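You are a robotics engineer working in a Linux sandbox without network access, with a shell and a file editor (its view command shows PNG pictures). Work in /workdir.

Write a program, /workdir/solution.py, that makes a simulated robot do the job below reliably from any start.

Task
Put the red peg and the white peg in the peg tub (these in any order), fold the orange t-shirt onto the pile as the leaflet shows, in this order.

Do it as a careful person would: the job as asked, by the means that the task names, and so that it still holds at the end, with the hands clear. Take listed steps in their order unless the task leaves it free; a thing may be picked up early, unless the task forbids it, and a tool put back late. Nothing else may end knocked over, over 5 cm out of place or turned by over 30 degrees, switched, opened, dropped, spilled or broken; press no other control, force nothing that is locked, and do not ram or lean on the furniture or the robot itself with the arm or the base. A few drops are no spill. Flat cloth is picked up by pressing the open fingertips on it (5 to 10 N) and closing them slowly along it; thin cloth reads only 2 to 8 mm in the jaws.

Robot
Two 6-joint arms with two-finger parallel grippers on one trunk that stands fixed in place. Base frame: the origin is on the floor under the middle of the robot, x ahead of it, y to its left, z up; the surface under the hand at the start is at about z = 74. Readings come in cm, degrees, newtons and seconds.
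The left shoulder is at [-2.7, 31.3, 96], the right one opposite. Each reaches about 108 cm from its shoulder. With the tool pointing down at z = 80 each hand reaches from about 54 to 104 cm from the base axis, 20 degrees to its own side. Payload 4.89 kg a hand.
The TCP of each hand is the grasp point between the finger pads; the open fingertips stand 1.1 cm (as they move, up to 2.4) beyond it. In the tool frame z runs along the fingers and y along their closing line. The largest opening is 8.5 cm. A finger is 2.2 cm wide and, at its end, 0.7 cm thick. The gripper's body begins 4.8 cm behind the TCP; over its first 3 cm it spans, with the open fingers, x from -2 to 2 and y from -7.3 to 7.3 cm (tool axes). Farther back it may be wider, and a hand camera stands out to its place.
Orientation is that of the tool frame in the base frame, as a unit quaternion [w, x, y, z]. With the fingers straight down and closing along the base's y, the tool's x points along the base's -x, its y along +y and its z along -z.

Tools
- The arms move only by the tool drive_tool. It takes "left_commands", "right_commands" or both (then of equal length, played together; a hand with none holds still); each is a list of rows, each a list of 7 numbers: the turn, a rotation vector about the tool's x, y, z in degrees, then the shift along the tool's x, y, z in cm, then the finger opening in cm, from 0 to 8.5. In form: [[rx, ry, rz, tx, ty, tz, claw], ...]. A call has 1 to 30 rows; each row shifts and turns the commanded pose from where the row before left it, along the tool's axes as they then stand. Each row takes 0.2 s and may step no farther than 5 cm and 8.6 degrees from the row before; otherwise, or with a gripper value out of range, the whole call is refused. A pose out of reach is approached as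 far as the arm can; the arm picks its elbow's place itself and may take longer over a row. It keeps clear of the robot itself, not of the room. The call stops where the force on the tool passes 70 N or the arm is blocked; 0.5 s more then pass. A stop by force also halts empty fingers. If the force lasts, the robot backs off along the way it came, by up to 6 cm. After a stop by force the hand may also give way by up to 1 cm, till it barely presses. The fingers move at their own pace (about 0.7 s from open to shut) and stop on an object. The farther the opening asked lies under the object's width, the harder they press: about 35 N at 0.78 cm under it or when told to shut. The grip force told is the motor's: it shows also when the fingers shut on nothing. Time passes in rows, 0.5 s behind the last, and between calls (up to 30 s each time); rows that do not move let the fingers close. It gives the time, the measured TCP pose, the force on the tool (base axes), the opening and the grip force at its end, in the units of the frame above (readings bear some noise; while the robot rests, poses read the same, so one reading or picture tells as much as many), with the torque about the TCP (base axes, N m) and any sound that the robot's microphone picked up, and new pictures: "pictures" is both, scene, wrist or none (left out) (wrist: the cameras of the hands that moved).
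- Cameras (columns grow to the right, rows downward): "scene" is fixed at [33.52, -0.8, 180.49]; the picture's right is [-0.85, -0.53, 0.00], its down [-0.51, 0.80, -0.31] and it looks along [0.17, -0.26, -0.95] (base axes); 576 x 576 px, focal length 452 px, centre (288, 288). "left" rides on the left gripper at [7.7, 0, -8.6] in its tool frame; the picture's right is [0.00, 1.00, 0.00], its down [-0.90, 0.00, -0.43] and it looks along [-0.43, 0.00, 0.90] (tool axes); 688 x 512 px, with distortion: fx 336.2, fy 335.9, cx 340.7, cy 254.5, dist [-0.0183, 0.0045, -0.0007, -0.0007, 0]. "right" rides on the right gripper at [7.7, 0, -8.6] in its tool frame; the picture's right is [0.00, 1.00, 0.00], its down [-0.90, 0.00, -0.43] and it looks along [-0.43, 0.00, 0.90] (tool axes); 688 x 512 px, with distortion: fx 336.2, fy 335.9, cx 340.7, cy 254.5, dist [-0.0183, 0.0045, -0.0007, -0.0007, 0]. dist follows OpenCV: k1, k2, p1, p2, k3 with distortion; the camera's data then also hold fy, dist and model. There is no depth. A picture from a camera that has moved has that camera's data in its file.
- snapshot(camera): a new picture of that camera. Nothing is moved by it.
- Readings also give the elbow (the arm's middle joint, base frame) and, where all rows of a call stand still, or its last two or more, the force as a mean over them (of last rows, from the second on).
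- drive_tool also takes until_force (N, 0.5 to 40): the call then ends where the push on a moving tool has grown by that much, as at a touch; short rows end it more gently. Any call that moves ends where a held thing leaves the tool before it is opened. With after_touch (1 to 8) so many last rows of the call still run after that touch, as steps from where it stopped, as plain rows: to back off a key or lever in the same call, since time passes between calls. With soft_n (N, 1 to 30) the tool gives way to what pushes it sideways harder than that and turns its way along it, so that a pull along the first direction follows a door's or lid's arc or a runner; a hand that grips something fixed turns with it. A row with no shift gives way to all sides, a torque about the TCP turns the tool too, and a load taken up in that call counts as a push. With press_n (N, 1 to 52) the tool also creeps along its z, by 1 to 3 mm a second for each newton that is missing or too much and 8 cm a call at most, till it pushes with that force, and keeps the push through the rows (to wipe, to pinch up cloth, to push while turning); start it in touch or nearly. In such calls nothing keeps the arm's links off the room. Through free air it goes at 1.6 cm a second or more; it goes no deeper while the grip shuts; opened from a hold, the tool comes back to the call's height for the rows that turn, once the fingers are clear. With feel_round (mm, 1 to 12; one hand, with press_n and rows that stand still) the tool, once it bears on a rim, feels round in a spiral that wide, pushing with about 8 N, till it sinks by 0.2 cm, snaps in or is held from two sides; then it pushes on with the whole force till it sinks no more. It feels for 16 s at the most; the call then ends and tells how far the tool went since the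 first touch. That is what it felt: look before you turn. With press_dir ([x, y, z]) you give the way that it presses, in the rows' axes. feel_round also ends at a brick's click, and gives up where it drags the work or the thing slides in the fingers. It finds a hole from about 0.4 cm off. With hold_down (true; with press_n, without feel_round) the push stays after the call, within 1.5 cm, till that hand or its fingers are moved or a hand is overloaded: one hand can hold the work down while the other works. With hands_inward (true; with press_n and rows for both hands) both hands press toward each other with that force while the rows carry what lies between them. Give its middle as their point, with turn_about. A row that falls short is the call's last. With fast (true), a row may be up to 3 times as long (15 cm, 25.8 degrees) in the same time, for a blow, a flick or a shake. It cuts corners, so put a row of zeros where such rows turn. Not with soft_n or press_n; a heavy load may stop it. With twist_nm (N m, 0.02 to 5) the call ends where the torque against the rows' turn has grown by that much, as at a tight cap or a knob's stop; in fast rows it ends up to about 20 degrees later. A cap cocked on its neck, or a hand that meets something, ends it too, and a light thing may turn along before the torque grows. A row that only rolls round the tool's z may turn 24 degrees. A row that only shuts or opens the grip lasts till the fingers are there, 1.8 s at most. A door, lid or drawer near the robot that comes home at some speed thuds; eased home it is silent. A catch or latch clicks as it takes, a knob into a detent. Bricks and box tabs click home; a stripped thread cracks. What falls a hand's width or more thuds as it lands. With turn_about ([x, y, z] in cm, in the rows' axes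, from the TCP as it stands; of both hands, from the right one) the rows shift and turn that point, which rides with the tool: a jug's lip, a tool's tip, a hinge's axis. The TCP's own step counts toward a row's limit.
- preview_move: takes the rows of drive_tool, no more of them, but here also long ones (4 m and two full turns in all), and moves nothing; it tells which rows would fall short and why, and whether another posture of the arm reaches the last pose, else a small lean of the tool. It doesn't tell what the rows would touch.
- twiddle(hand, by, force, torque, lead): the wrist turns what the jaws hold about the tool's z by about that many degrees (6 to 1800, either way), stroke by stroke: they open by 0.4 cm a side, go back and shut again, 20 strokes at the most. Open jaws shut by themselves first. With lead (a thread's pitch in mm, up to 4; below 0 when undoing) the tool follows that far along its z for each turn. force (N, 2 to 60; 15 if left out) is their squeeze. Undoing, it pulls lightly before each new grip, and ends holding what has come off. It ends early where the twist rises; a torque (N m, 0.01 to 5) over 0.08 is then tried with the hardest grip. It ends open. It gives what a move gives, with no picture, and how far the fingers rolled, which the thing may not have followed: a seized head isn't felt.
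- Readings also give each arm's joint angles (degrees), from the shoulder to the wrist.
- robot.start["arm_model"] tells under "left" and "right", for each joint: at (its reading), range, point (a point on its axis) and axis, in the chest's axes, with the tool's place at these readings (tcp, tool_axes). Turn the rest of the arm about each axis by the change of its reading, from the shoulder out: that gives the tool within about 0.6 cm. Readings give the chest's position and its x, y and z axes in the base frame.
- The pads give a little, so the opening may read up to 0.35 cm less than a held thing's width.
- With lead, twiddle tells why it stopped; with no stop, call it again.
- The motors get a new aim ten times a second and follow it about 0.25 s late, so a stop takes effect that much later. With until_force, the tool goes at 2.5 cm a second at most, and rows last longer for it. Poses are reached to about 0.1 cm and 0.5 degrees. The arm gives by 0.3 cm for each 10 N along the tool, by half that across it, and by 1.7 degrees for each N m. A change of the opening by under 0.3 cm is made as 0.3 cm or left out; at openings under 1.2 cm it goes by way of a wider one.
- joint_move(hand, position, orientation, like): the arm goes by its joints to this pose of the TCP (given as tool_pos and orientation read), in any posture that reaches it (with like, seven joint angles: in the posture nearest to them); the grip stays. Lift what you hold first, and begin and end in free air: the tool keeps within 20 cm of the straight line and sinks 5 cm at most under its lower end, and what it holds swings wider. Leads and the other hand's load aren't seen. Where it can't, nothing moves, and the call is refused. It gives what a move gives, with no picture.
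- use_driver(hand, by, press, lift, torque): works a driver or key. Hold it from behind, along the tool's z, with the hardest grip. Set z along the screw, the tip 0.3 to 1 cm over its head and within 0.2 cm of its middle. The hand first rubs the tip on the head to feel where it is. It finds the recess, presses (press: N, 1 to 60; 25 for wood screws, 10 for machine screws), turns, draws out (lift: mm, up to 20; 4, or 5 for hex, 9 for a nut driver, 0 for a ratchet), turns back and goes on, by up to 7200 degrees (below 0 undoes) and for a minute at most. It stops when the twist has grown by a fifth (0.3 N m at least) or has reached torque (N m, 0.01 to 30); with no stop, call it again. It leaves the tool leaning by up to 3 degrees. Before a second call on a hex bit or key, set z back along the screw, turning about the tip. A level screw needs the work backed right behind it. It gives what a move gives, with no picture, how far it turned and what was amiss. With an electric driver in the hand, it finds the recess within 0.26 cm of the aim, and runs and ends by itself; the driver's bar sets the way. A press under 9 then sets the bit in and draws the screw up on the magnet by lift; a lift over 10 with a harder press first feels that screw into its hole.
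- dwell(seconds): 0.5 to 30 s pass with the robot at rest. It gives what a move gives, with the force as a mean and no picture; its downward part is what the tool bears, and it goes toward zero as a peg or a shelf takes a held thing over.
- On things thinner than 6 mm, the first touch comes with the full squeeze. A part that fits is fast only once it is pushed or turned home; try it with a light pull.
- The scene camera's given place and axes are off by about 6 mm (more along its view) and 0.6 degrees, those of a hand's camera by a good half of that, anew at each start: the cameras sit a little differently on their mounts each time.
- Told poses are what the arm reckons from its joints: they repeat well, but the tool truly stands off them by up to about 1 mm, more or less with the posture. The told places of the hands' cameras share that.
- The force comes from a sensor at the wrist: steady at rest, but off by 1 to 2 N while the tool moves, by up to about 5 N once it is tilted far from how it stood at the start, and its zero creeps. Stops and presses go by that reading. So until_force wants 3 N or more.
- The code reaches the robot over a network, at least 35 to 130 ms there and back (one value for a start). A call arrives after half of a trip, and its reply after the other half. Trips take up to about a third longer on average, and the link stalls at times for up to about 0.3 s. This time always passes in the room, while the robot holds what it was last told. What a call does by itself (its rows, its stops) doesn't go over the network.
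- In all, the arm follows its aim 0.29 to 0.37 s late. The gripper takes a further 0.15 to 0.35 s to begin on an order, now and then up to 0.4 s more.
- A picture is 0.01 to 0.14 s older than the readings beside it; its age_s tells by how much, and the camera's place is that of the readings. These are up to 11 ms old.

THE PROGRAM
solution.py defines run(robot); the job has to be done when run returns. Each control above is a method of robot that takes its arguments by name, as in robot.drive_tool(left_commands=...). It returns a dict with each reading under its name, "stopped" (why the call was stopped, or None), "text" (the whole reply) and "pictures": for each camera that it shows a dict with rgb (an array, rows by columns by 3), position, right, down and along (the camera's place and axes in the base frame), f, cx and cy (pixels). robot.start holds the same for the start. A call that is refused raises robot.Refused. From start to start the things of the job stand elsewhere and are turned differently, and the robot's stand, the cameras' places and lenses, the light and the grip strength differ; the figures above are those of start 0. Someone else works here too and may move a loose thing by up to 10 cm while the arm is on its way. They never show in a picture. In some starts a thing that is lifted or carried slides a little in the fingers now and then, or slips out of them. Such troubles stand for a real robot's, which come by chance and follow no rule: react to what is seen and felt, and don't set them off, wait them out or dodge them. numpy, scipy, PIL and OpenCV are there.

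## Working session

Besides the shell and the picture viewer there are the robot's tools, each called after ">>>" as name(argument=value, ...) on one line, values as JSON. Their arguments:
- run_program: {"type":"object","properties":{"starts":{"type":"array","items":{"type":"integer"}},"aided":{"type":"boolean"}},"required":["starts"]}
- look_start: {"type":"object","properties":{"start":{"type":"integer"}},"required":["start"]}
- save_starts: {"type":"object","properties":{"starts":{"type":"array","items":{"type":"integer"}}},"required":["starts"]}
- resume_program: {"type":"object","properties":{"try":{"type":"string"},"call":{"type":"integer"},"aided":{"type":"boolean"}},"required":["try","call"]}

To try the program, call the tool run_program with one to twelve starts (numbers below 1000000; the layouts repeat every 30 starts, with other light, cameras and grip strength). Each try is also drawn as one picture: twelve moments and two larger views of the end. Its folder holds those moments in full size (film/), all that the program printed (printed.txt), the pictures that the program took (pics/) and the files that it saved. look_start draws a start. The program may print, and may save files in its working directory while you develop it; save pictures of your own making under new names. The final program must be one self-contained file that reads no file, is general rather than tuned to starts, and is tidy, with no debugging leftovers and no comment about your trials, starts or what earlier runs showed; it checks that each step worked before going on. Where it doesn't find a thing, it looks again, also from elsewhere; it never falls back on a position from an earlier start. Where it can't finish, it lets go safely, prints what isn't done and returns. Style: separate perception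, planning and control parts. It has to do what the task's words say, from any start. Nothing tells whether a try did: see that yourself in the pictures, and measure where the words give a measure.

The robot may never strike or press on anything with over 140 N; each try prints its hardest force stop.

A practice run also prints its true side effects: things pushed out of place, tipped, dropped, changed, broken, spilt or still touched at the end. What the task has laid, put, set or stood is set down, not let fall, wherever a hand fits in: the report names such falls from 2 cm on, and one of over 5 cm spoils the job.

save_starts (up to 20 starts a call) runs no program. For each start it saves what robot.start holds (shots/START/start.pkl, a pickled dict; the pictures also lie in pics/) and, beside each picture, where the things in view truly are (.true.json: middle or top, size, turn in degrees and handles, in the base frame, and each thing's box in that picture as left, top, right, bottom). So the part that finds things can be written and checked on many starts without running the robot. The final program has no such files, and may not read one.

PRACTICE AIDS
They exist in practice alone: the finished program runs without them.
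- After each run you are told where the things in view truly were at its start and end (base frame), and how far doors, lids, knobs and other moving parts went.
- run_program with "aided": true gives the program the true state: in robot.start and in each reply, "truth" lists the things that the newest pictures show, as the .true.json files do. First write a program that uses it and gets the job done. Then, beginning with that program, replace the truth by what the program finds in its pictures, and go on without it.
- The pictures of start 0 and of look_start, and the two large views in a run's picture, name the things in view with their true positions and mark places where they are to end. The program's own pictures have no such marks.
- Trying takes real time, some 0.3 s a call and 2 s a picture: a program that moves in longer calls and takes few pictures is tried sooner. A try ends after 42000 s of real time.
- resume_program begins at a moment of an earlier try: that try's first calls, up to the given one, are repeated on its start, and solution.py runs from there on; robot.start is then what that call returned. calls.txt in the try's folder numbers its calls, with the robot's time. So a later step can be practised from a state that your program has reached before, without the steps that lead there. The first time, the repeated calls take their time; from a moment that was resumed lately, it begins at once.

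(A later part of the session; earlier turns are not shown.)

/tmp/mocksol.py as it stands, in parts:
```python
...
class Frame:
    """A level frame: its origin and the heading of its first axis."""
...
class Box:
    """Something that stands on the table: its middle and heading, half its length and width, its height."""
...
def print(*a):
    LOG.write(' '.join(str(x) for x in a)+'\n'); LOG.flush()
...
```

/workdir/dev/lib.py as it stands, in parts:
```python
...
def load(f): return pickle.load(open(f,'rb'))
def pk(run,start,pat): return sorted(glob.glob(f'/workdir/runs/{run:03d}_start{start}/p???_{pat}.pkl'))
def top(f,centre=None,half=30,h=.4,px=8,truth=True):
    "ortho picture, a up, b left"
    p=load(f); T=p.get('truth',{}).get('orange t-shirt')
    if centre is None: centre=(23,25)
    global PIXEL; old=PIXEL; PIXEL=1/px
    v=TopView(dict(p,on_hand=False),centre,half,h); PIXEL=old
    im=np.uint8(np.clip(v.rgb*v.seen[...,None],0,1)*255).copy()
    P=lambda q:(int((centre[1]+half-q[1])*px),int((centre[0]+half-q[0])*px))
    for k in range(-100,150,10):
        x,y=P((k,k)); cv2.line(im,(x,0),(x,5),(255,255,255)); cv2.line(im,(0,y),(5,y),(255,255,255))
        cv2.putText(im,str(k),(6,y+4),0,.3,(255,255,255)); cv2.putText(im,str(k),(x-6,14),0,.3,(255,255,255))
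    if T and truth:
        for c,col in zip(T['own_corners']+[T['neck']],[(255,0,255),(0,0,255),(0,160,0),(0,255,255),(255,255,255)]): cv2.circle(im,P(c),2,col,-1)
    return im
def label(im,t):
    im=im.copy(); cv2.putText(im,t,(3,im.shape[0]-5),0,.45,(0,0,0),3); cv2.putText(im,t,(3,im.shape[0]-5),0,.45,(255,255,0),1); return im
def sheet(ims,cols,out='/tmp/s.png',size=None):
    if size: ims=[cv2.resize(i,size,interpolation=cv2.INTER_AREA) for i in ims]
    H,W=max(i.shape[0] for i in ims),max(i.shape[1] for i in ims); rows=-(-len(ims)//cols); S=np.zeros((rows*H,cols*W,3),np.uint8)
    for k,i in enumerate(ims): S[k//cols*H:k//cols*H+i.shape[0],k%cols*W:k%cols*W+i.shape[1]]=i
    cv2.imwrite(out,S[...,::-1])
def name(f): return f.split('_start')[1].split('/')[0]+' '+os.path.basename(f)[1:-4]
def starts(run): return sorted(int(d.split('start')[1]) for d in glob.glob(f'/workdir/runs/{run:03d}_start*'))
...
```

View /tmp/s.png

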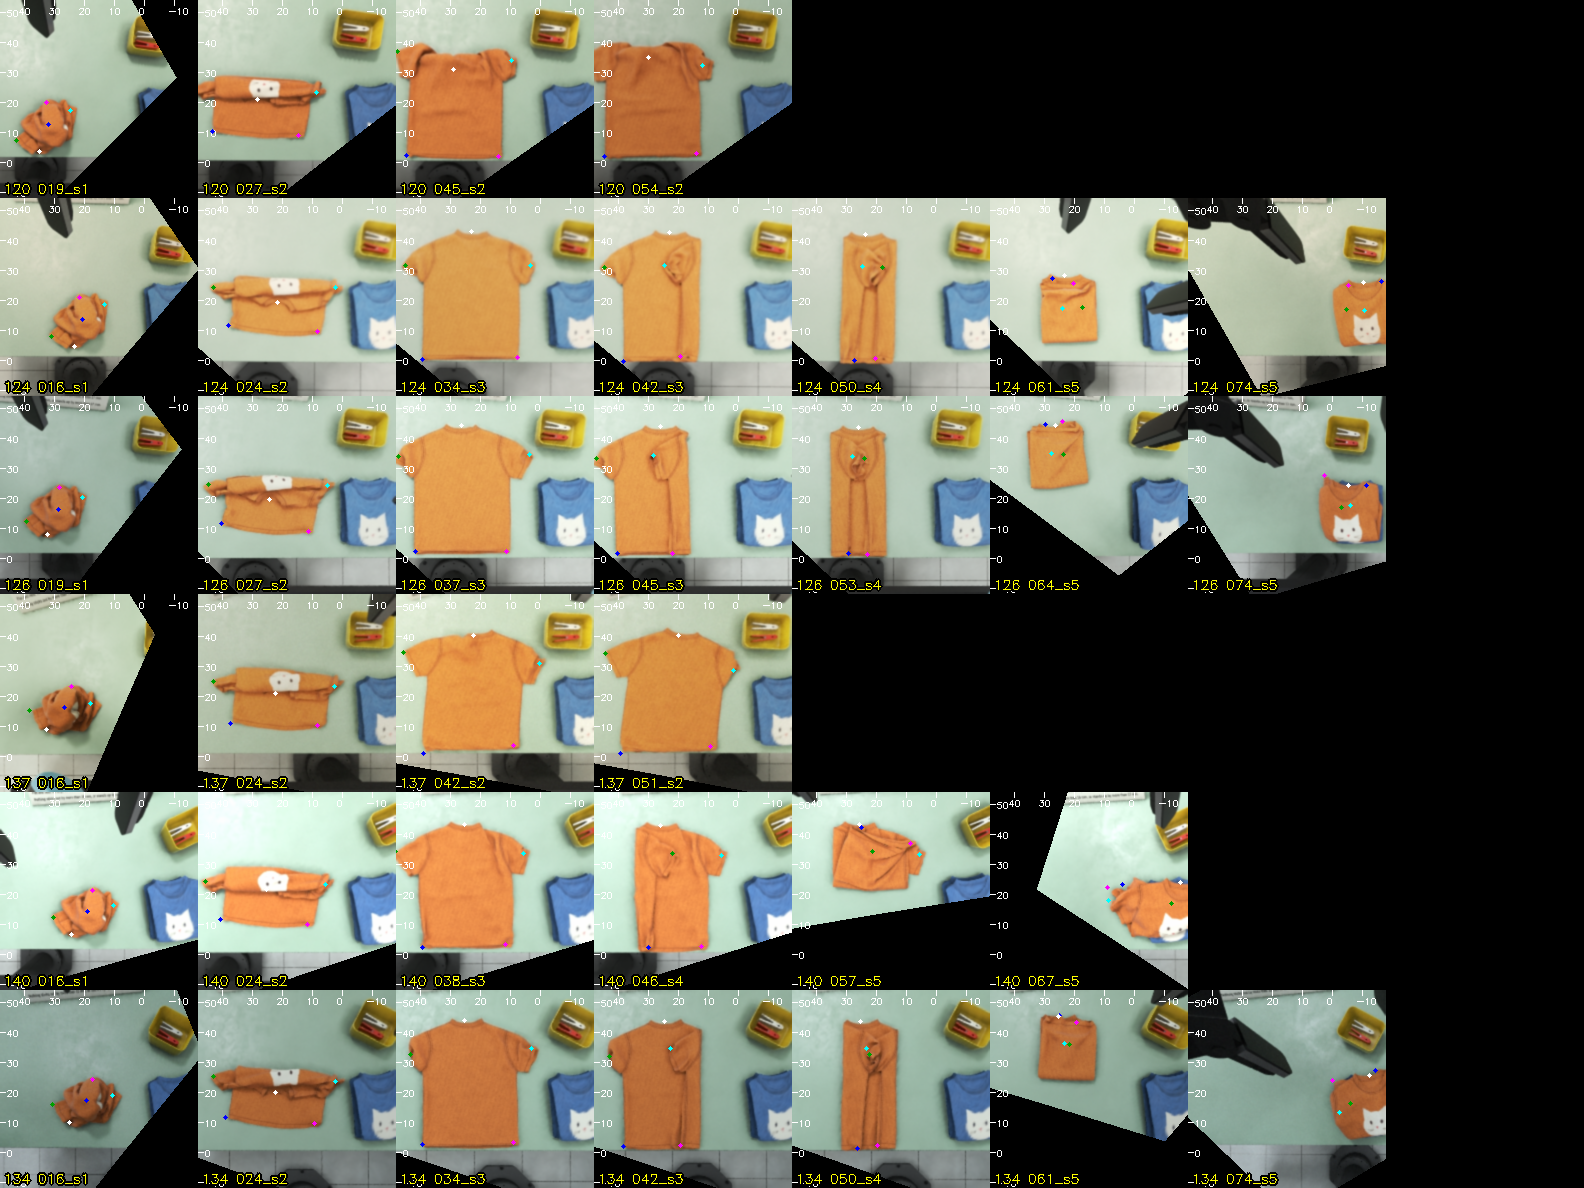

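View /tmp/s2.png

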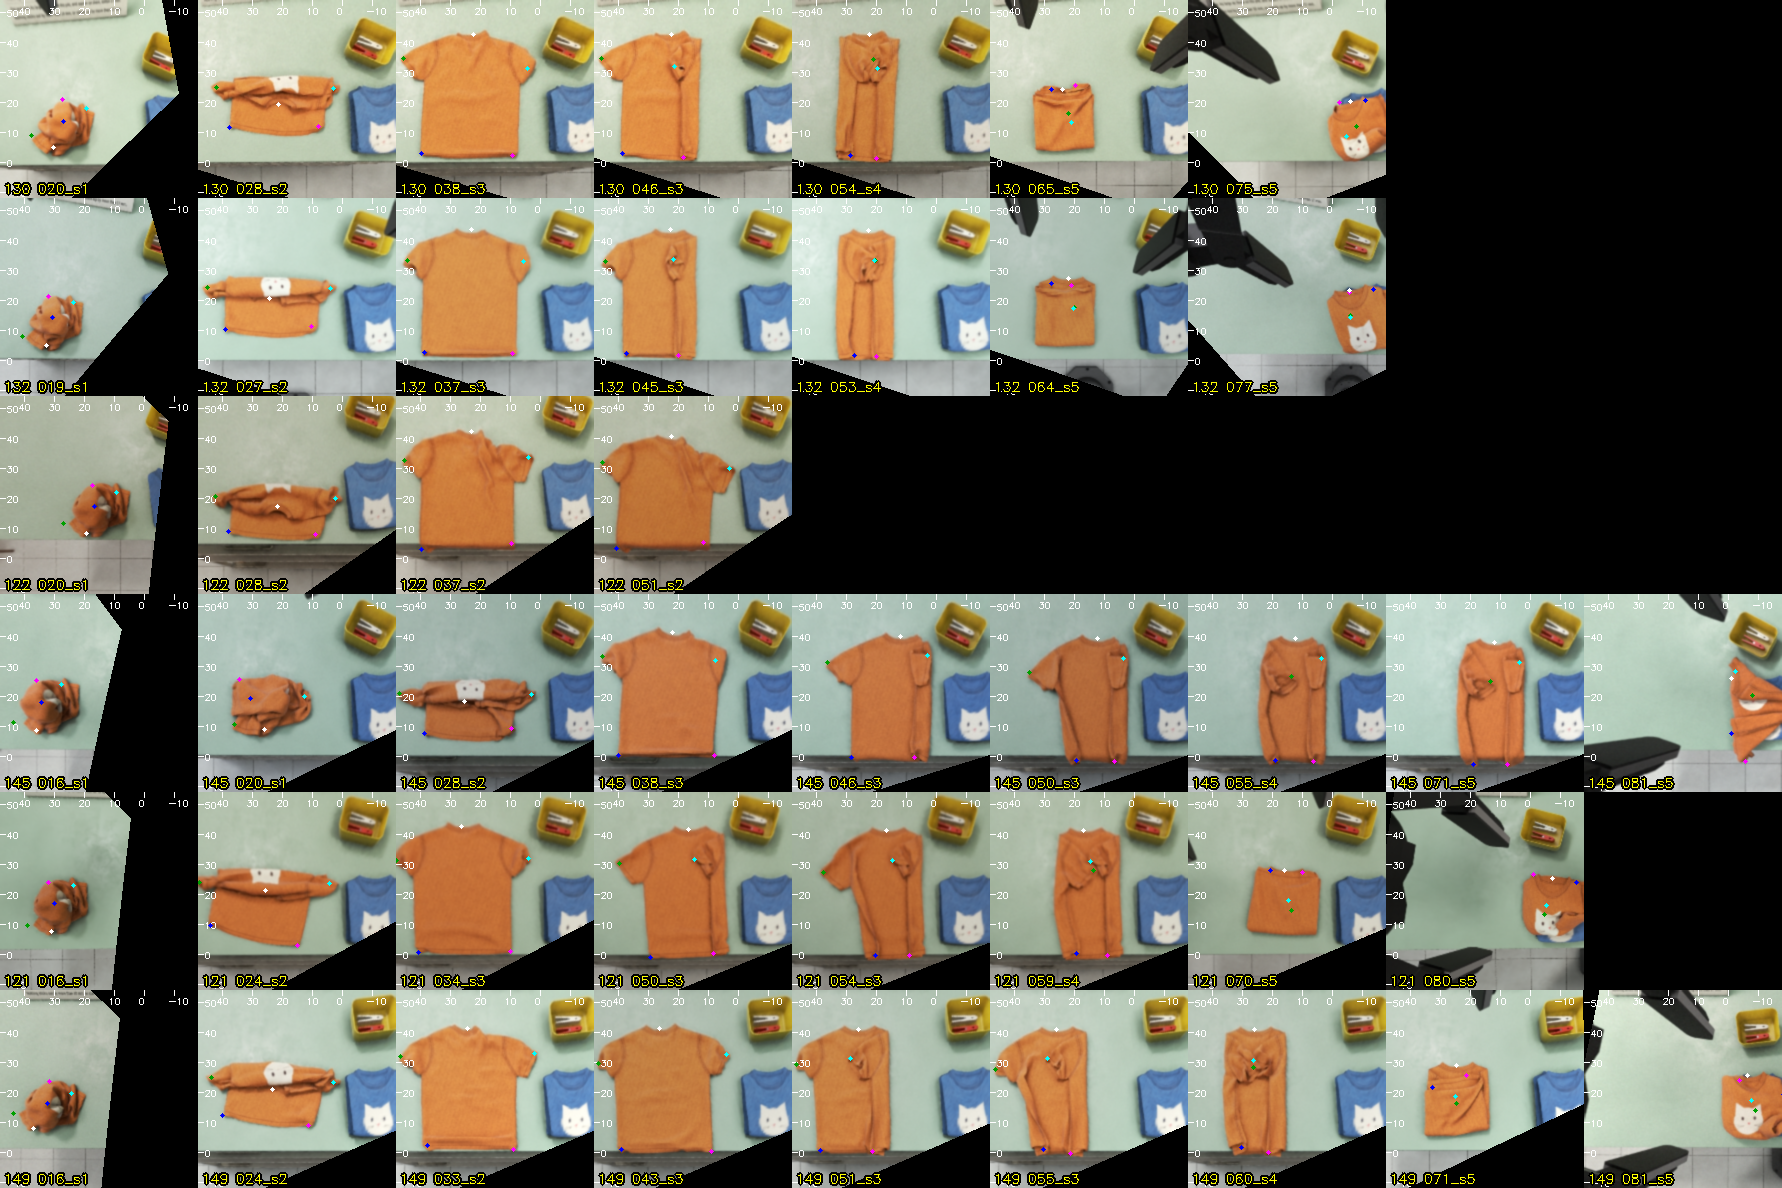

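```bash
cd /workdir; cat > /tmp/a.py <<'E'
from lib import *
S=[124,132,134,126,130,121,149]
ims=[]
for s in S:
    fs=pk(12,s,'s5_*')
    p=load(fs[-1]); T=p['truth']['orange t-shirt']; P=[load(f)['truth'] for f in sorted(glob.glob(f'/workdir/runs/012_start{s}/p*.pkl'))]
    pile=[t['pile'] for t in P if 'pile' in t][0]
    im=top(fs[-1],centre=pile['centre'][:2],half=18,h=5.3,px=11)
    b=Box(Frame(pile['centre'][:2],pile['yaw']+90),np.array([11.45,9.45]),4)
    cv2.polylines(im,[np.int32((pile['centre'][:2]+18-b.corners)[:,::-1]*11)],True,(255,255,255),1)
    ims.append(label(im,f"{s} top {T['top_z']-74:.1f}"))
sheet(ims,4)
E
dev/py /tmp/a.py; for s in 124 132 134 126 130 121 149; do echo == $s; grep -A3 "MEAS s5" runs/012_start$s/log.txt | grep -v "plan\|t=\|^--"| cut -c1-150;  grep "press_n" runs/012_start$s/log.txt | tail -2 | cut -c1-250; done
```

```text
== 124
MEAS s5 [6.3, 21.7] 0.9 len 22.2 
     left [9.0, 9.1, 9.1, 8.8, 9.1] 
     right [-9.0, -9.1, -8.9, -9.0, -8.9]
MEAS s5 [5.4, -11.8] 3.5 len 21.6 
     left [9.1, 9.6, 10.2, 10.5, 10.3] 
     right [-9.0, -9.6, -10.1, -10.3, -10.4]
  t=231.0 real=4806 n=9 {'press_n': 7}  l:[-0.2, 30.0, 0.4, -91.4, 5.4, -0.6] w=0.35 F=[0.9, 0.5, 8.3] r:[0.1, 16.6, 0.3, 88.3, 5.6, 8.3] w=0.32 F=[1.5, -0.2, 5.7]
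  t=284.9 real=6108 n=9 {'press_n': 7}  l:[9.2, 29.7, 0.6, 4.2, 13.4, -13.2] w=0.49 F=[0.1, 1.0, 7.4] r:[22.1, 29.6, 0.6, 0.9, -15.9, -14.3] w=0.72 F=[-1.4, -3.0, 11.9]
== 132
MEAS s5 [5.0, 23.3] -0.9 len 22.7 
     left [9.6, 9.6, 9.5, 9.4, 9.8] 
     right [-9.6, -9.6, -9.3, -9.4, -9.6]
MEAS s5 [3.8, -12.7] 12.0 len 21.2 
     left [8.8, 9.8, 10.2, 10.6, 10.8] 
     right [-9.0, -9.7, -10.1, -10.6, -10.3]
  t=248.4 real=4566 n=9 {'press_n': 7}  l:[2.7, 30.8, 0.5, -90.4, 4.9, 0.1] w=0.27 F=[-0.7, 0.5, 3.8] r:[2.6, 16.7, 0.3, 89.9, 5.3, -0.0] w=0.31 F=[-1.8, -0.4, 5.4]
  t=305.5 real=6026 n=9 {'press_n': 7}  r:[8.4, 29.6, 0.6, -0.8, 28.1, -14.3] w=0.71 F=[-0.3, 2.8, 5.8] l:[21.8, 29.3, 0.8, 2.1, 0.7, -13.9] w=0.61 F=[0.4, 2.6, 6.1]
== 134
MEAS s5 [24.2, 22.6] -2.3 len 21.2 
     left [9.4, 9.2, 9.0, 9.1, 9.3] 
     right [-9.2, -9.2, -9.3, -9.1, -8.9]
MEAS s5 [5.6, -12.9] 8.6 len 21.2 
     left [9.0, 10.9, 11.3, 11.5, 9.4] 
     right [-10.2, -10.9, -11.3, -11.5, -11.8]
  t=241.2 real=4150 n=9 {'press_n': 7}  l:[3.4, 28.9, 0.2, 44.0, -1.8, -9.1] w=0.36 F=[-0.7, 0.7, 5.5] r:[3.8, 16.1, 0.3, 134.1, 3.6, 3.3] w=0.28 F=[-0.9, -1.1, 6.5]
  t=286.5 real=5547 n=9 {'press_n': 7}  r:[27.7, 28.5, 0.8, 7.5, 33.6, -9.5] w=0.48 F=[1.7, 1.9, 7.5] l:[39.6, 27.9, 0.5, -2.4, -8.3, -13.6] w=0.8 F=[-0.2, 3.2, 6.3]
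== 126
MEAS s5 [24.0, 24.7] 6.2 len 21.0 
     left [9.5, 9.2, 9.2, 9.0, 8.9] 
     right [-9.3, -9.1, -9.1, -9.0, -9.2]
MEAS s5 [13.2, -6.2] 5.1 len 14.4 
     left [10.1, 9.9, 9.4] 
     right [-10.4, -9.6, -9.5]
  t=256.6 real=4435 n=9 {'press_n': 7}  l:[2.1, 33.5, 0.2, 45.1, 6.6, -0.9] w=0.35 F=[1.3, -1.2, 7.3] r:[2.3, 18.3, 0.3, 135.5, 1.2, 6.7] w=0.32 F=[1.7, 1.8, 8.5]
  t=297.5 real=5818 n=9 {'press_n': 7}  r:[34.4, 31.3, 0.7, 6.0, 2.9, -22.2] w=0.61 F=[0.6, -0.1, 8.4]
== 130
MEAS s5 [4.1, 23.2] 1.7 len 21.7 
     left [9.6, 9.7, 9.7, 9.8, 9.9] 
     right [-9.6, -9.6, -9.7, -9.8, -9.9]
MEAS s5 [2.9, -9.1] -1.8 len 19.5 
     left [8.9, 10.0, 10.6, 8.9, 0.4] 
     right [-6.3, -11.0, -10.4, -9.3, -7.6]
  t=265.1 real=4897 n=9 {'press_n': 7}  l:[4.2, 31.5, 0.5, -93.0, 5.3, -0.1] w=0.49 F=[-0.7, -0.3, 7.0] r:[3.0, 16.9, 0.4, 87.1, 5.1, -0.2] w=0.36 F=[-2.0, 0.4, 8.4]
  t=310.0 real=6284 n=9 {'press_n': 7}  r:[15.5, 28.8, 0.6, 11.6, 38.2, -6.2] w=0.72 F=[0.7, 1.8, 5.1]
== 121
MEAS s5 [6.7, 17.1] -7.2 len 22.2 
     left [11.4, 11.4, 11.1, 10.9, 10.9] 
     right [-11.5, -11.4, -11.1, -11.0, -10.8]
MEAS s5 [9.1, -8.6] -3.6 len 17.1 
     left [11.0, 11.5, 11.5, 11.5] 
     right [-8.0, -11.6, -11.6, -10.9]
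  t=283.8 real=5589 n=9 {'press_n': 7}  l:[0.6, 21.6, 0.4, 47.4, 3.7, -3.2] w=0.44 F=[-0.5, 2.3, 5.2] r:[1.5, 6.5, 0.3, 137.8, 0.5, 6.7] w=0.31 F=[-1.9, -0.4, 6.1]
  t=319.6 real=6733 n=9 {'press_n': 7}  l:[19.5, 25.3, 0.5, -7.0, 2.5, -14.2] w=0.37 F=[-1.2, -2.4, 9.8]
== 149
MEAS s5 [5.7, 24.5] -1.1 len 23.9 
     left [10.4, 10.3, 10.4, 10.7, 9.7, 8.8] 
     right [-10.2, -10.5, -10.4, -10.3, -9.9, -9.6]
MEAS s5 [4.7, -9.1] -1.8 len 22.0 
     left [9.7, 11.2, 11.5, 11.5, 11.6] 
     right [-8.1, -10.6, -12.1, -11.4, -8.0]
  t=300.0 real=6042 n=9 {'press_n': 7}  l:[1.7, 32.5, 0.4, -89.5, 4.9, -0.1] w=0.21 F=[-0.9, 1.6, 5.1] r:[1.3, 17.9, 0.2, 90.0, 4.7, 12.6] w=0.66 F=[-1.5, 1.9, 5.4]
  t=335.2 real=7000 n=9 {'press_n': 7}  l:[18.4, 31.8, 0.8, -0.9, 0.2, -7.8] w=0.73 F=[2.3, 1.7, 7.0]
```

View /tmp/s.png

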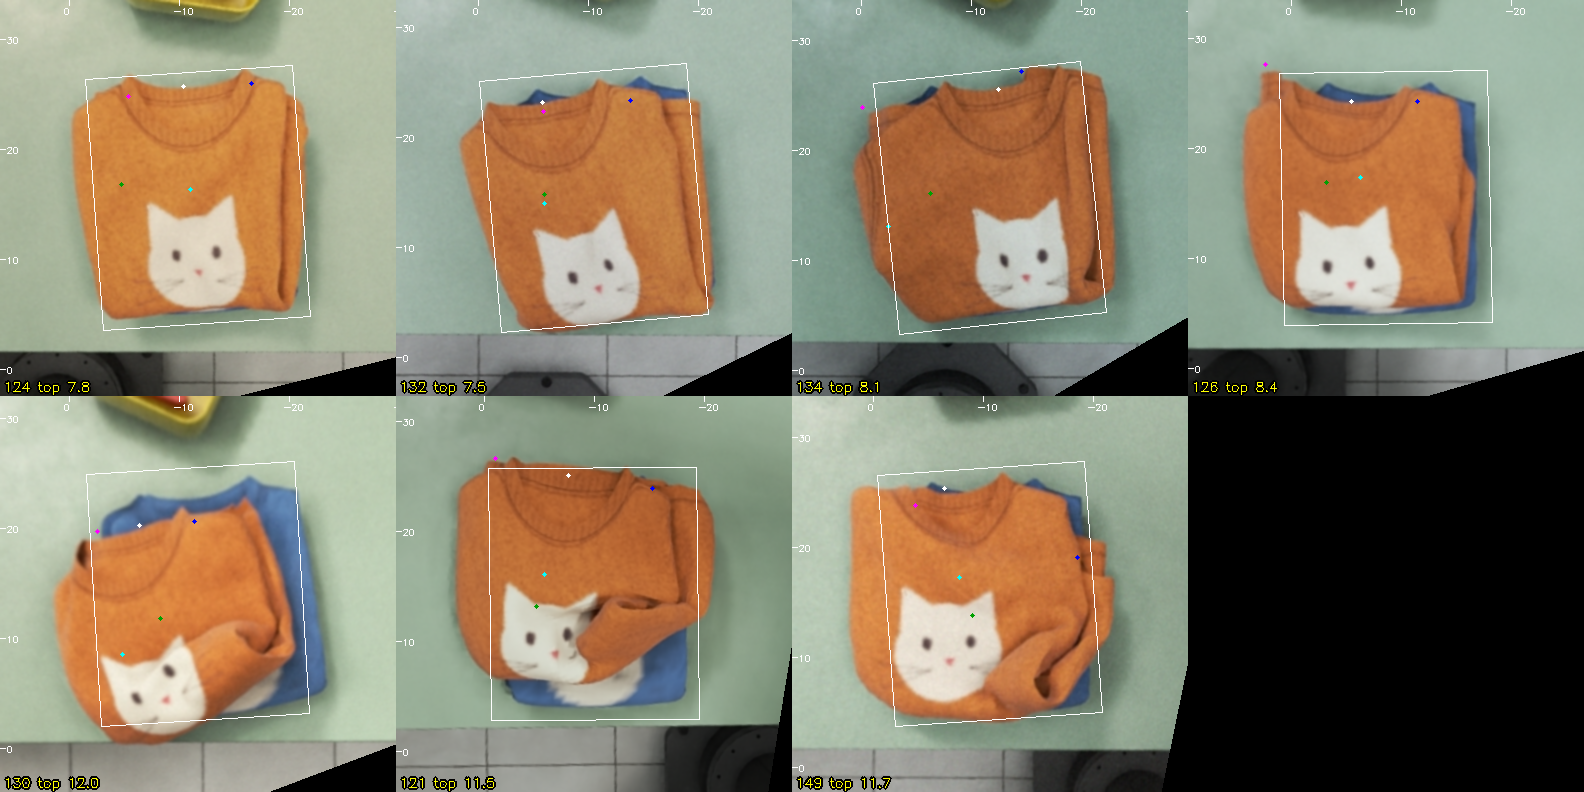

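```bash
cd /workdir; cat > /tmp/a.py <<'E'
from lib import *
ims=[]
for s in [126,130,121,149]:
    for f in pk(12,s,'s5x1_*')[:1]+pk(12,s,'s5hang_[lr]*')+pk(12,s,'s5x2_*')[:1]:
        ims.append(label(cv2.resize(load(f)['rgb'],(344,256),interpolation=cv2.INTER_AREA),name(f)))
sheet(ims,5)
ims=[]
for s in [126,130,121,149,124,132]:
    for f in pk(12,s,'s5hang_scene'):
        p=load(f); T=p['truth'].get('orange t-shirt'); c=T['centre'] if T else np.array([15,10,8])
        d=c-p['position']; u,v=[int(p[k]+p['f']*d@p[a]/(d@p['along'])) for k,a in (('cx','right'),('cy','down'))]
        im=cv2.copyMakeBorder(p['rgb'],80,80,80,80,0)[v:v+160,u:u+160]
        ims.append(label(cv2.resize(im,(280,280),interpolation=cv2.INTER_CUBIC),name(f)))
sheet(ims,6,'/tmp/s2.png')
E
dev/py /tmp/a.py
```

```text
(no output)
```

View /tmp/s.png

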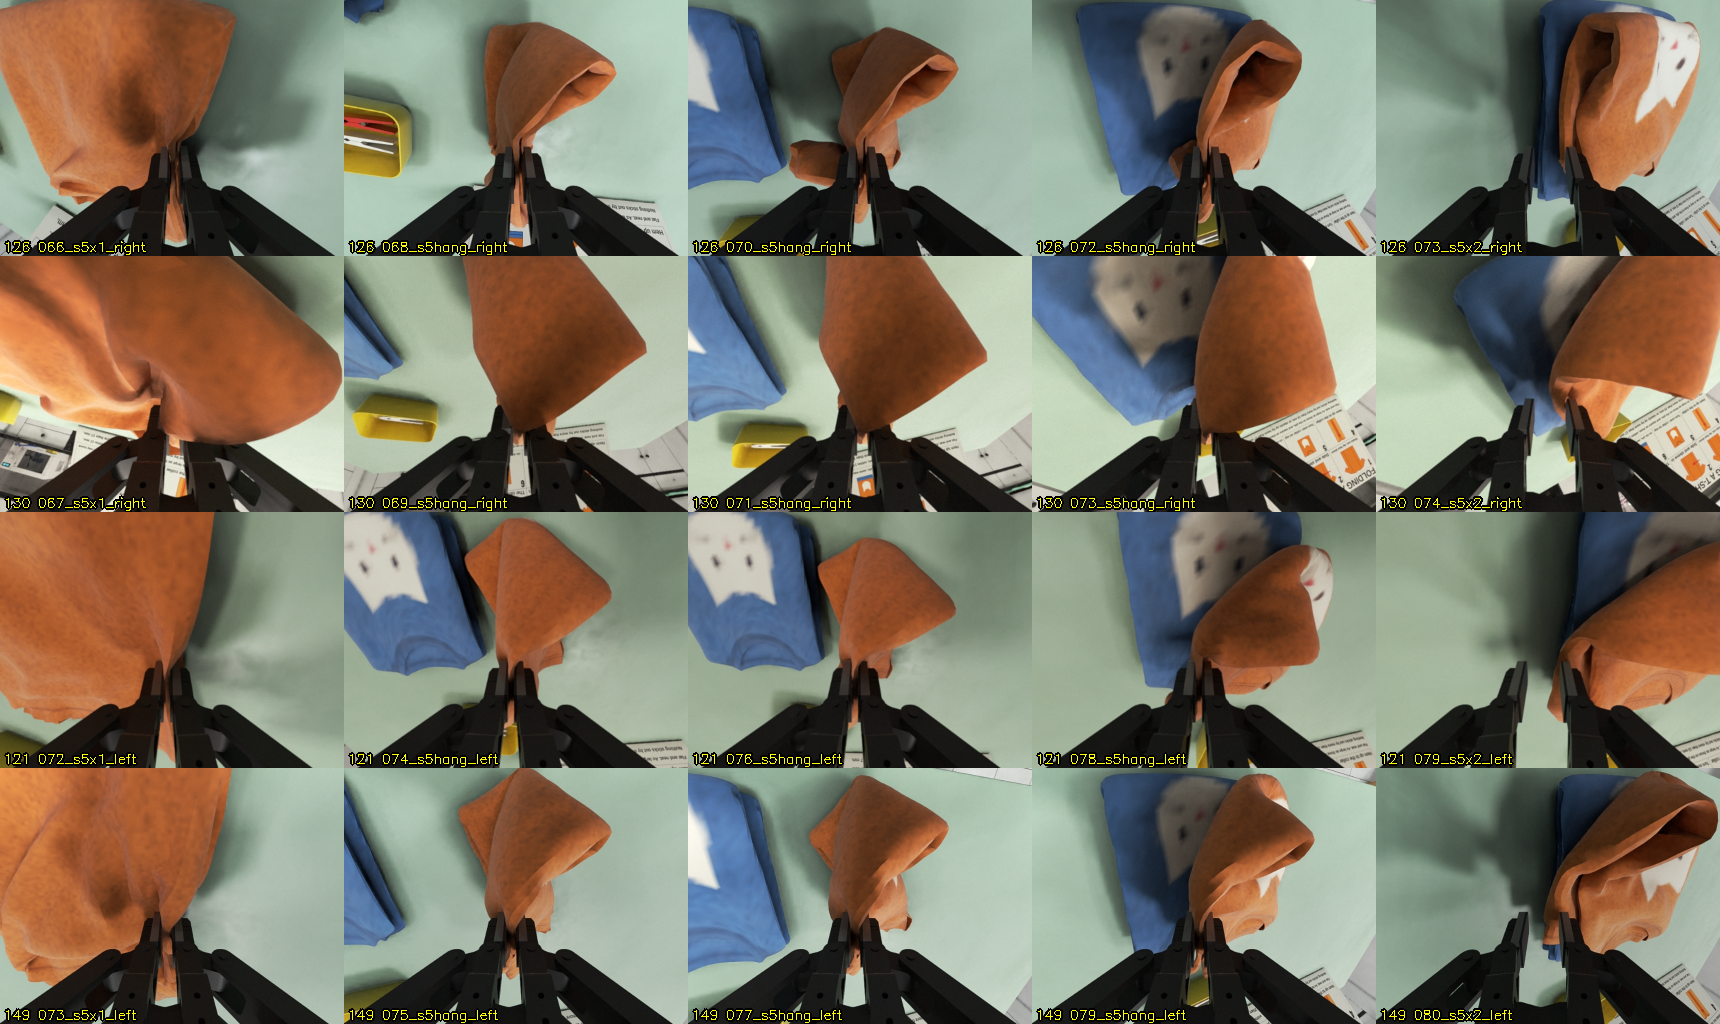

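View /tmp/s2.png

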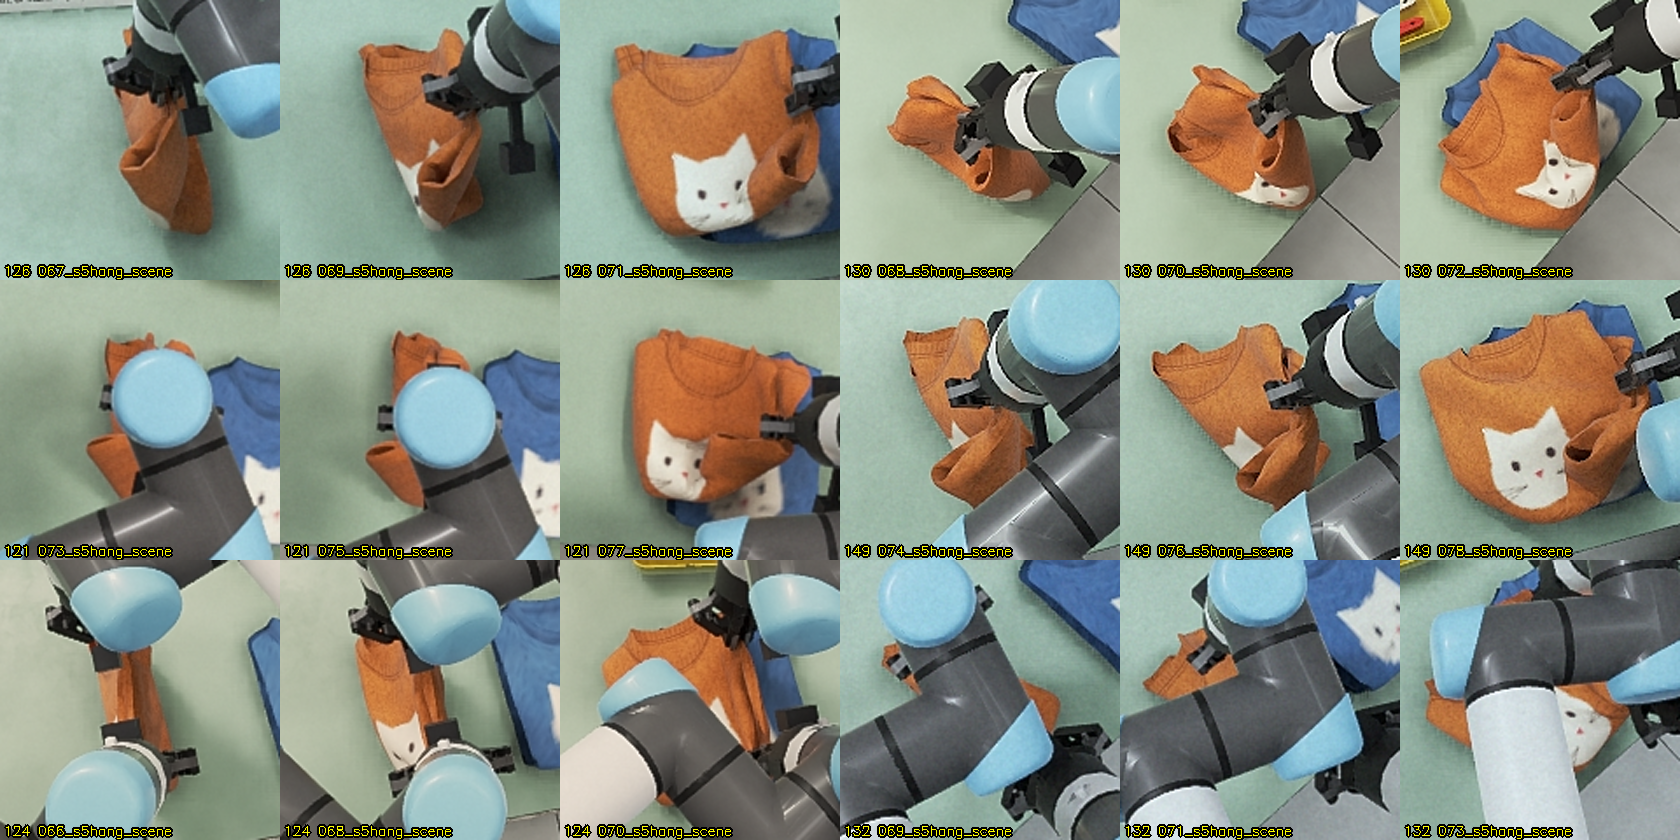

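```bash
cd /workdir; cat > /tmp/a.py <<'E'
from lib import *
import re
for s in starts(12):
    log=open(f'/workdir/runs/012_start{s}/log.txt').read().splitlines()
    lay=[l for l in log if l.startswith('LAYOUT')][0]; print(s,lay[7:140])
    for k,l in enumerate(log):
        if "'fast'" in l:
            t0=float(re.search(r't=([\d.]+)',log[k-1]).group(1)); t1=float(re.search(r't=([\d.]+)',l).group(1)); n=int(re.search(r'n=(\d+)',l).group(1))
            tr=[x for x in log[k:k+6] if 'truth s2swing' in x]
            fin=[x for x in log[k:k+20] if 'truth s2 ' in x]
            f=lambda x:(lambda d:(d['neck'],[c[:2] for c in d['own_corners']],round(d['top_z']-74,1)))(eval(x[x.index('{'):]))
            print('    n',n,'dur',round(t1-t0,1),re.findall(r'[lr]:\[[^\]]*\]',l),'\n       swing',f(tr[0]) if tr else None,'\n       lay',f(fin[0]) if fin else None)
E
dev/py /tmp/a.py
```

```text
120 0 {} frame 0.0 arms [[-19.4, 82.9], [-19.4, -1.1]]
    n 6 dur 1.9 ['l:[25.0, 42.3, 9.0, -90.0, 0.0, 0.0]', 'r:[25.1, 14.2, 9.1, 90.3, -10.4, -3.8]'] 
       swing ([35.3, 30.6, 0.2], [[25.0, 14.3], [24.2, 43.6], [44.1, 47.6], [40.3, 10.3]], 10.0) 
       lay ([28.7, 30.5, 0.2], [[2.3, 14.6], [2.2, 44.1], [37.5, 48.4], [35.4, 8.9]], 3.6)
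    n 6 dur 2.0 ['l:[25.0, 42.2, 9.0, -90.2, -0.2, 0.0]', 'r:[25.0, 14.3, 9.0, 90.2, -10.4, -3.6]'] 
       swing ([36.2, 29.6, 0.2], [[24.9, 14.2], [24.3, 43.9], [43.5, 46.1], [39.9, 12.3]], 10.2) 
       lay ([30.7, 28.8, 0.2], [[1.9, 13.8], [2.2, 44.4], [36.9, 47.4], [33.7, 9.6]], 4.0)
    n 6 dur 2.1 ['l:[25.1, 42.1, 9.1, -90.0, 0.3, -0.2]', 'r:[25.1, 14.1, 9.2, 90.2, -10.2, -3.7]'] 
       swing ([37.1, 29.5, 0.2], [[25.0, 13.5], [25.0, 44.4], [44.0, 48.5], [39.6, 14.3]], 10.7) 
       lay ([34.8, 29.7, 0.2], [[2.9, 13.8], [1.7, 44.6], [35.7, 50.8], [32.2, 11.7]], 4.3)
121 1 {'scoop': 0, 'out': 15, 'jerk': 1, 'up': 'd'} frame -45.5 arms [[-56.1, -15.1], [3.8, -74.0]]
    n 6 dur 2.0 ['l:[22.0, 39.6, 10.1, 89.6, 45.2, 31.5]', 'r:[22.0, 11.7, 10.1, 89.9, 7.0, 32.6]'] 
       swing ([49.4, 28.6, 0.2], [[22.0, 10.4], [20.4, 40.5], [35.8, 47.3], [40.9, 6.0]], 11.7) 
       lay ([42.5, 26.1, 0.2], [[0.8, 10.0], [0.4, 40.7], [31.2, 48.2], [31.8, 3.9]], 2.9)
122 2 {'out': 40} frame -45.0 arms [[-55.9, -26.5], [3.5, -85.8]]
    n 6 dur 2.0 ['l:[22.1, 38.8, 9.3, 90.1, 61.2, 38.8]', 'r:[21.8, 11.0, 9.1, 90.1, 20.5, 58.2]'] 
       swing ([46.0, 21.7, 0.2], [[21.9, 10.7], [20.4, 39.7], [39.7, 43.3], [42.4, 7.8]], 11.6) 
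       lay ([42.3, 22.7, 0.2], [[5.0, 9.5], [2.8, 39.5], [32.6, 45.1], [33.6, 4.0]], 3.3)
124 4 {'two': 1, 'out': 5, 'scoop': 0, 'upscoop': 0, 'sidewipe': 1, 'jerk': 1} frame 0.0 arms [[-25.3, 62.2], [-25.3, -21.8]]
    n 6 dur 2.0 ['l:[25.2, 37.0, 10.1, -89.7, 0.4, -0.1]', 'r:[24.9, 8.8, 10.0, 90.0, -0.1, -0.2]'] 
       swing ([53.9, 21.1, 0.2], [[24.5, 7.0], [24.5, 38.4], [43.9, 43.3], [42.6, 3.5]], 11.1) 
       lay ([42.7, 22.9, 0.2], [[0.9, 7.6], [0.2, 39.2], [31.4, 44.7], [31.5, 3.3]], 3.3)
126 6 {'shares': (0,), 'tilt': 22, 'up': 'd', 'upscoop': 0, 'far': 24} frame 0.0 arms [[-19.8, 65.5], [-19.8, -18.5]]
    n 9 dur 3.3 ['l:[20.9, 40.1, 9.0, -89.8, 0.0, -0.2]', 'r:[21.0, 12.4, 9.0, 89.8, -0.2, 0.3]'] 
       swing ([53.0, 25.7, 1.0], [[20.9, 11.5], [20.9, 41.9], [43.7, 46.6], [43.3, 5.0]], 10.1) 
       lay ([44.0, 26.1, 0.2], [[2.1, 11.0], [2.0, 41.6], [33.7, 47.2], [34.5, 3.5]], 2.8)
130 10 {'inset': 4.2, 'open': 5.6, 'deep': 3.0} frame -0.5 arms [[-55.1, 47.0], [-54.4, -37.0]]
    n 6 dur 2.2 ['l:[22.1, 38.3, 9.1, -90.0, 22.0, -2.3]', 'r:[22.0, 10.2, 9.0, 90.1, 37.6, 23.1]'] 
       swing ([47.2, 21.7, 0.2], [[22.0, 8.8], [21.4, 40.0], [39.1, 42.6], [37.7, 4.6]], 10.7) 
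       lay ([42.5, 22.2, 0.2], [[2.2, 9.1], [3.0, 39.4], [34.6, 45.4], [31.2, 4.3]], 3.2)
132 12 {'two': 1, 'out': 5, 'apex': 12.5, 'sidewipe': 1, 'jerk': 1} frame 0.0 arms [[-44.6, 44.8], [-44.6, -39.2]]
    n 6 dur 2.1 ['l:[25.1, 38.2, 10.1, -90.0, 11.4, -1.2]', 'r:[25.0, 10.3, 10.0, 89.6, 27.3, 19.0]'] 
       swing ([54.5, 22.6, 0.2], [[25.0, 9.2], [25.0, 40.1], [43.8, 42.3], [44.3, 6.1]], 11.5) 
       lay ([43.4, 22.7, 0.2], [[2.3, 9.1], [2.4, 38.5], [33.2, 44.2], [32.9, 5.5]], 3.1)
134 14 {'two': 1, 'out': 5, 'carry': 1, 'shares': (0,), 'up': 'd', 'sidewipe': 1, 'jerk': 1} frame 0.0 arms [[-34.2, 42.4], [-34.2, -41.6
    n 6 dur 1.9 ['l:[25.1, 37.2, 10.2, -90.2, 0.3, -0.2]', 'r:[25.1, 9.4, 10.1, 89.9, 17.0, 14.3]'] 
       swing ([53.0, 24.8, 0.2], [[25.6, 8.9], [24.8, 39.5], [42.6, 42.9], [42.3, 4.3]], 11.3) 
       lay ([43.9, 25.0, 0.2], [[3.3, 8.7], [2.6, 39.3], [32.7, 43.0], [34.4, 2.8]], 3.3)
137 17 {'apex': 12.5, 'tilt': 8, 'scoop': 0, 'sidewipe': 1} frame 0.0 arms [[-19.8, 30.6], [-19.8, -53.4]]
    n 6 dur 2.0 ['l:[25.1, 36.9, 9.1, 89.9, -15.0, -11.4]', 'r:[25.1, 8.9, 9.1, 90.1, 13.1, 17.9]'] 
       swing ([39.6, 22.9, 0.2], [[24.3, 9.2], [23.3, 38.5], [43.9, 43.3], [43.0, 2.2]], 10.9) 
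       lay ([38.7, 22.8, 1.1], [[3.3, 8.7], [0.8, 38.3], [34.3, 44.7], [31.4, 0.4]], 3.9)
    n 6 dur 2.1 ['l:[25.0, 36.8, 9.0, 75.3, -15.1, -11.8]', 'r:[24.9, 9.0, 9.0, 90.2, 12.9, 18.1]'] 
       swing ([44.2, 23.1, 0.4], [[25.0, 10.0], [23.7, 38.5], [43.3, 43.7], [41.3, 3.6]], 11.0) 
       lay ([40.2, 22.2, 0.9], [[3.6, 8.9], [1.0, 38.9], [34.6, 45.4], [30.9, 0.3]], 3.2)
    n 6 dur 2.0 ['l:[25.1, 36.8, 9.2, 90.1, -14.9, -11.5]', 'r:[25.1, 8.7, 9.1, 89.9, 12.9, 17.6]'] 
       swing ([48.1, 22.9, 0.2], [[25.1, 8.9], [23.4, 38.4], [40.8, 42.8], [40.1, 3.3]], 11.4) 
       lay ([40.3, 19.7, 0.2], [[3.2, 9.0], [0.8, 39.2], [34.2, 44.3], [28.6, 1.6]], 2.8)
140 20 {'carry': 1, 'shares': (0,), 'tilt': 22, 'scoop': 0} frame 0.0 arms [[-19.6, 95.2], [-19.6, 11.2]]
    n 6 dur 2.0 ['l:[25.1, 37.9, 9.1, -90.1, 6.8, -8.8]', 'r:[25.0, 9.9, 9.0, 89.9, -21.8, 0.6]'] 
       swing ([49.5, 23.8, 0.8], [[24.5, 11.0], [24.1, 38.9], [43.0, 45.9], [41.4, 8.3]], 10.3) 
       lay ([43.1, 25.0, 0.3], [[3.1, 11.4], [2.1, 39.2], [34.0, 48.4], [33.5, 5.4]], 2.7)
145 25 {'apex': 17, 'tilt': 22, 'sidewipe': 1, 'far': 24, 'upscoop': 0} frame -45.0 arms [[-65.6, -16.9], [-6.2, -76.3]]
    n 9 dur 2.6 ['l:[14.9, 37.8, 9.1, 90.1, 45.5, 31.1]', 'r:[15.0, 9.8, 9.0, 89.8, 7.9, 32.1]'] 
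       swing ([47.3, 22.0, 0.2], [[13.3, 7.8], [13.5, 39.2], [38.6, 45.1], [38.1, 8.1]], 10.6) 
       lay ([41.3, 21.7, 0.2], [[0.3, 8.0], [0.3, 39.9], [33.2, 45.2], [31.9, 7.6]], 2.3)
149 29 {'tilt': 8, 'apex': 13, 'sidewipe': 1} frame -45.0 arms [[-56.0, -8.7], [3.4, -68.1]]
    n 6 dur 2.0 ['l:[22.0, 38.3, 9.1, 90.2, 37.8, 22.8]', 'r:[22.0, 10.3, 9.1, 89.8, 5.3, 21.7]'] 
       swing ([43.9, 26.3, 0.2], [[22.0, 9.7], [20.8, 38.8], [37.2, 45.6], [38.9, 4.8]], 10.1) 
       lay ([41.3, 24.1, 0.5], [[1.0, 8.8], [2.1, 37.7], [32.0, 46.5], [33.0, 1.8]], 2.8)
    n 6 dur 2.0 ['l:[21.9, 38.4, 8.9, 90.2, 37.7, 22.7]', 'r:[22.1, 10.3, 9.3, 90.2, 5.3, 21.5]'] 
       swing ([46.6, 26.1, 0.2], [[22.0, 8.6], [21.2, 39.4], [36.5, 45.4], [38.6, 6.4]], 11.4) 
       lay ([41.2, 26.1, 0.2], [[0.1, 8.9], [0.7, 38.9], [29.5, 46.6], [32.4, 3.7]], 2.8)
```

```bash
cd /workdir; cat > /tmp/a.py <<'E'
from lib import *
ims=[]
for s in starts(12):
    for f in pk(12,s,'s2swing_scene')[:1]: ims.append(label(top(f,centre=(28,25),half=36,px=4.5,truth=False),name(f)))
sheet(ims,5)
E
dev/py /tmp/a.py
```

```text
(no output)
```

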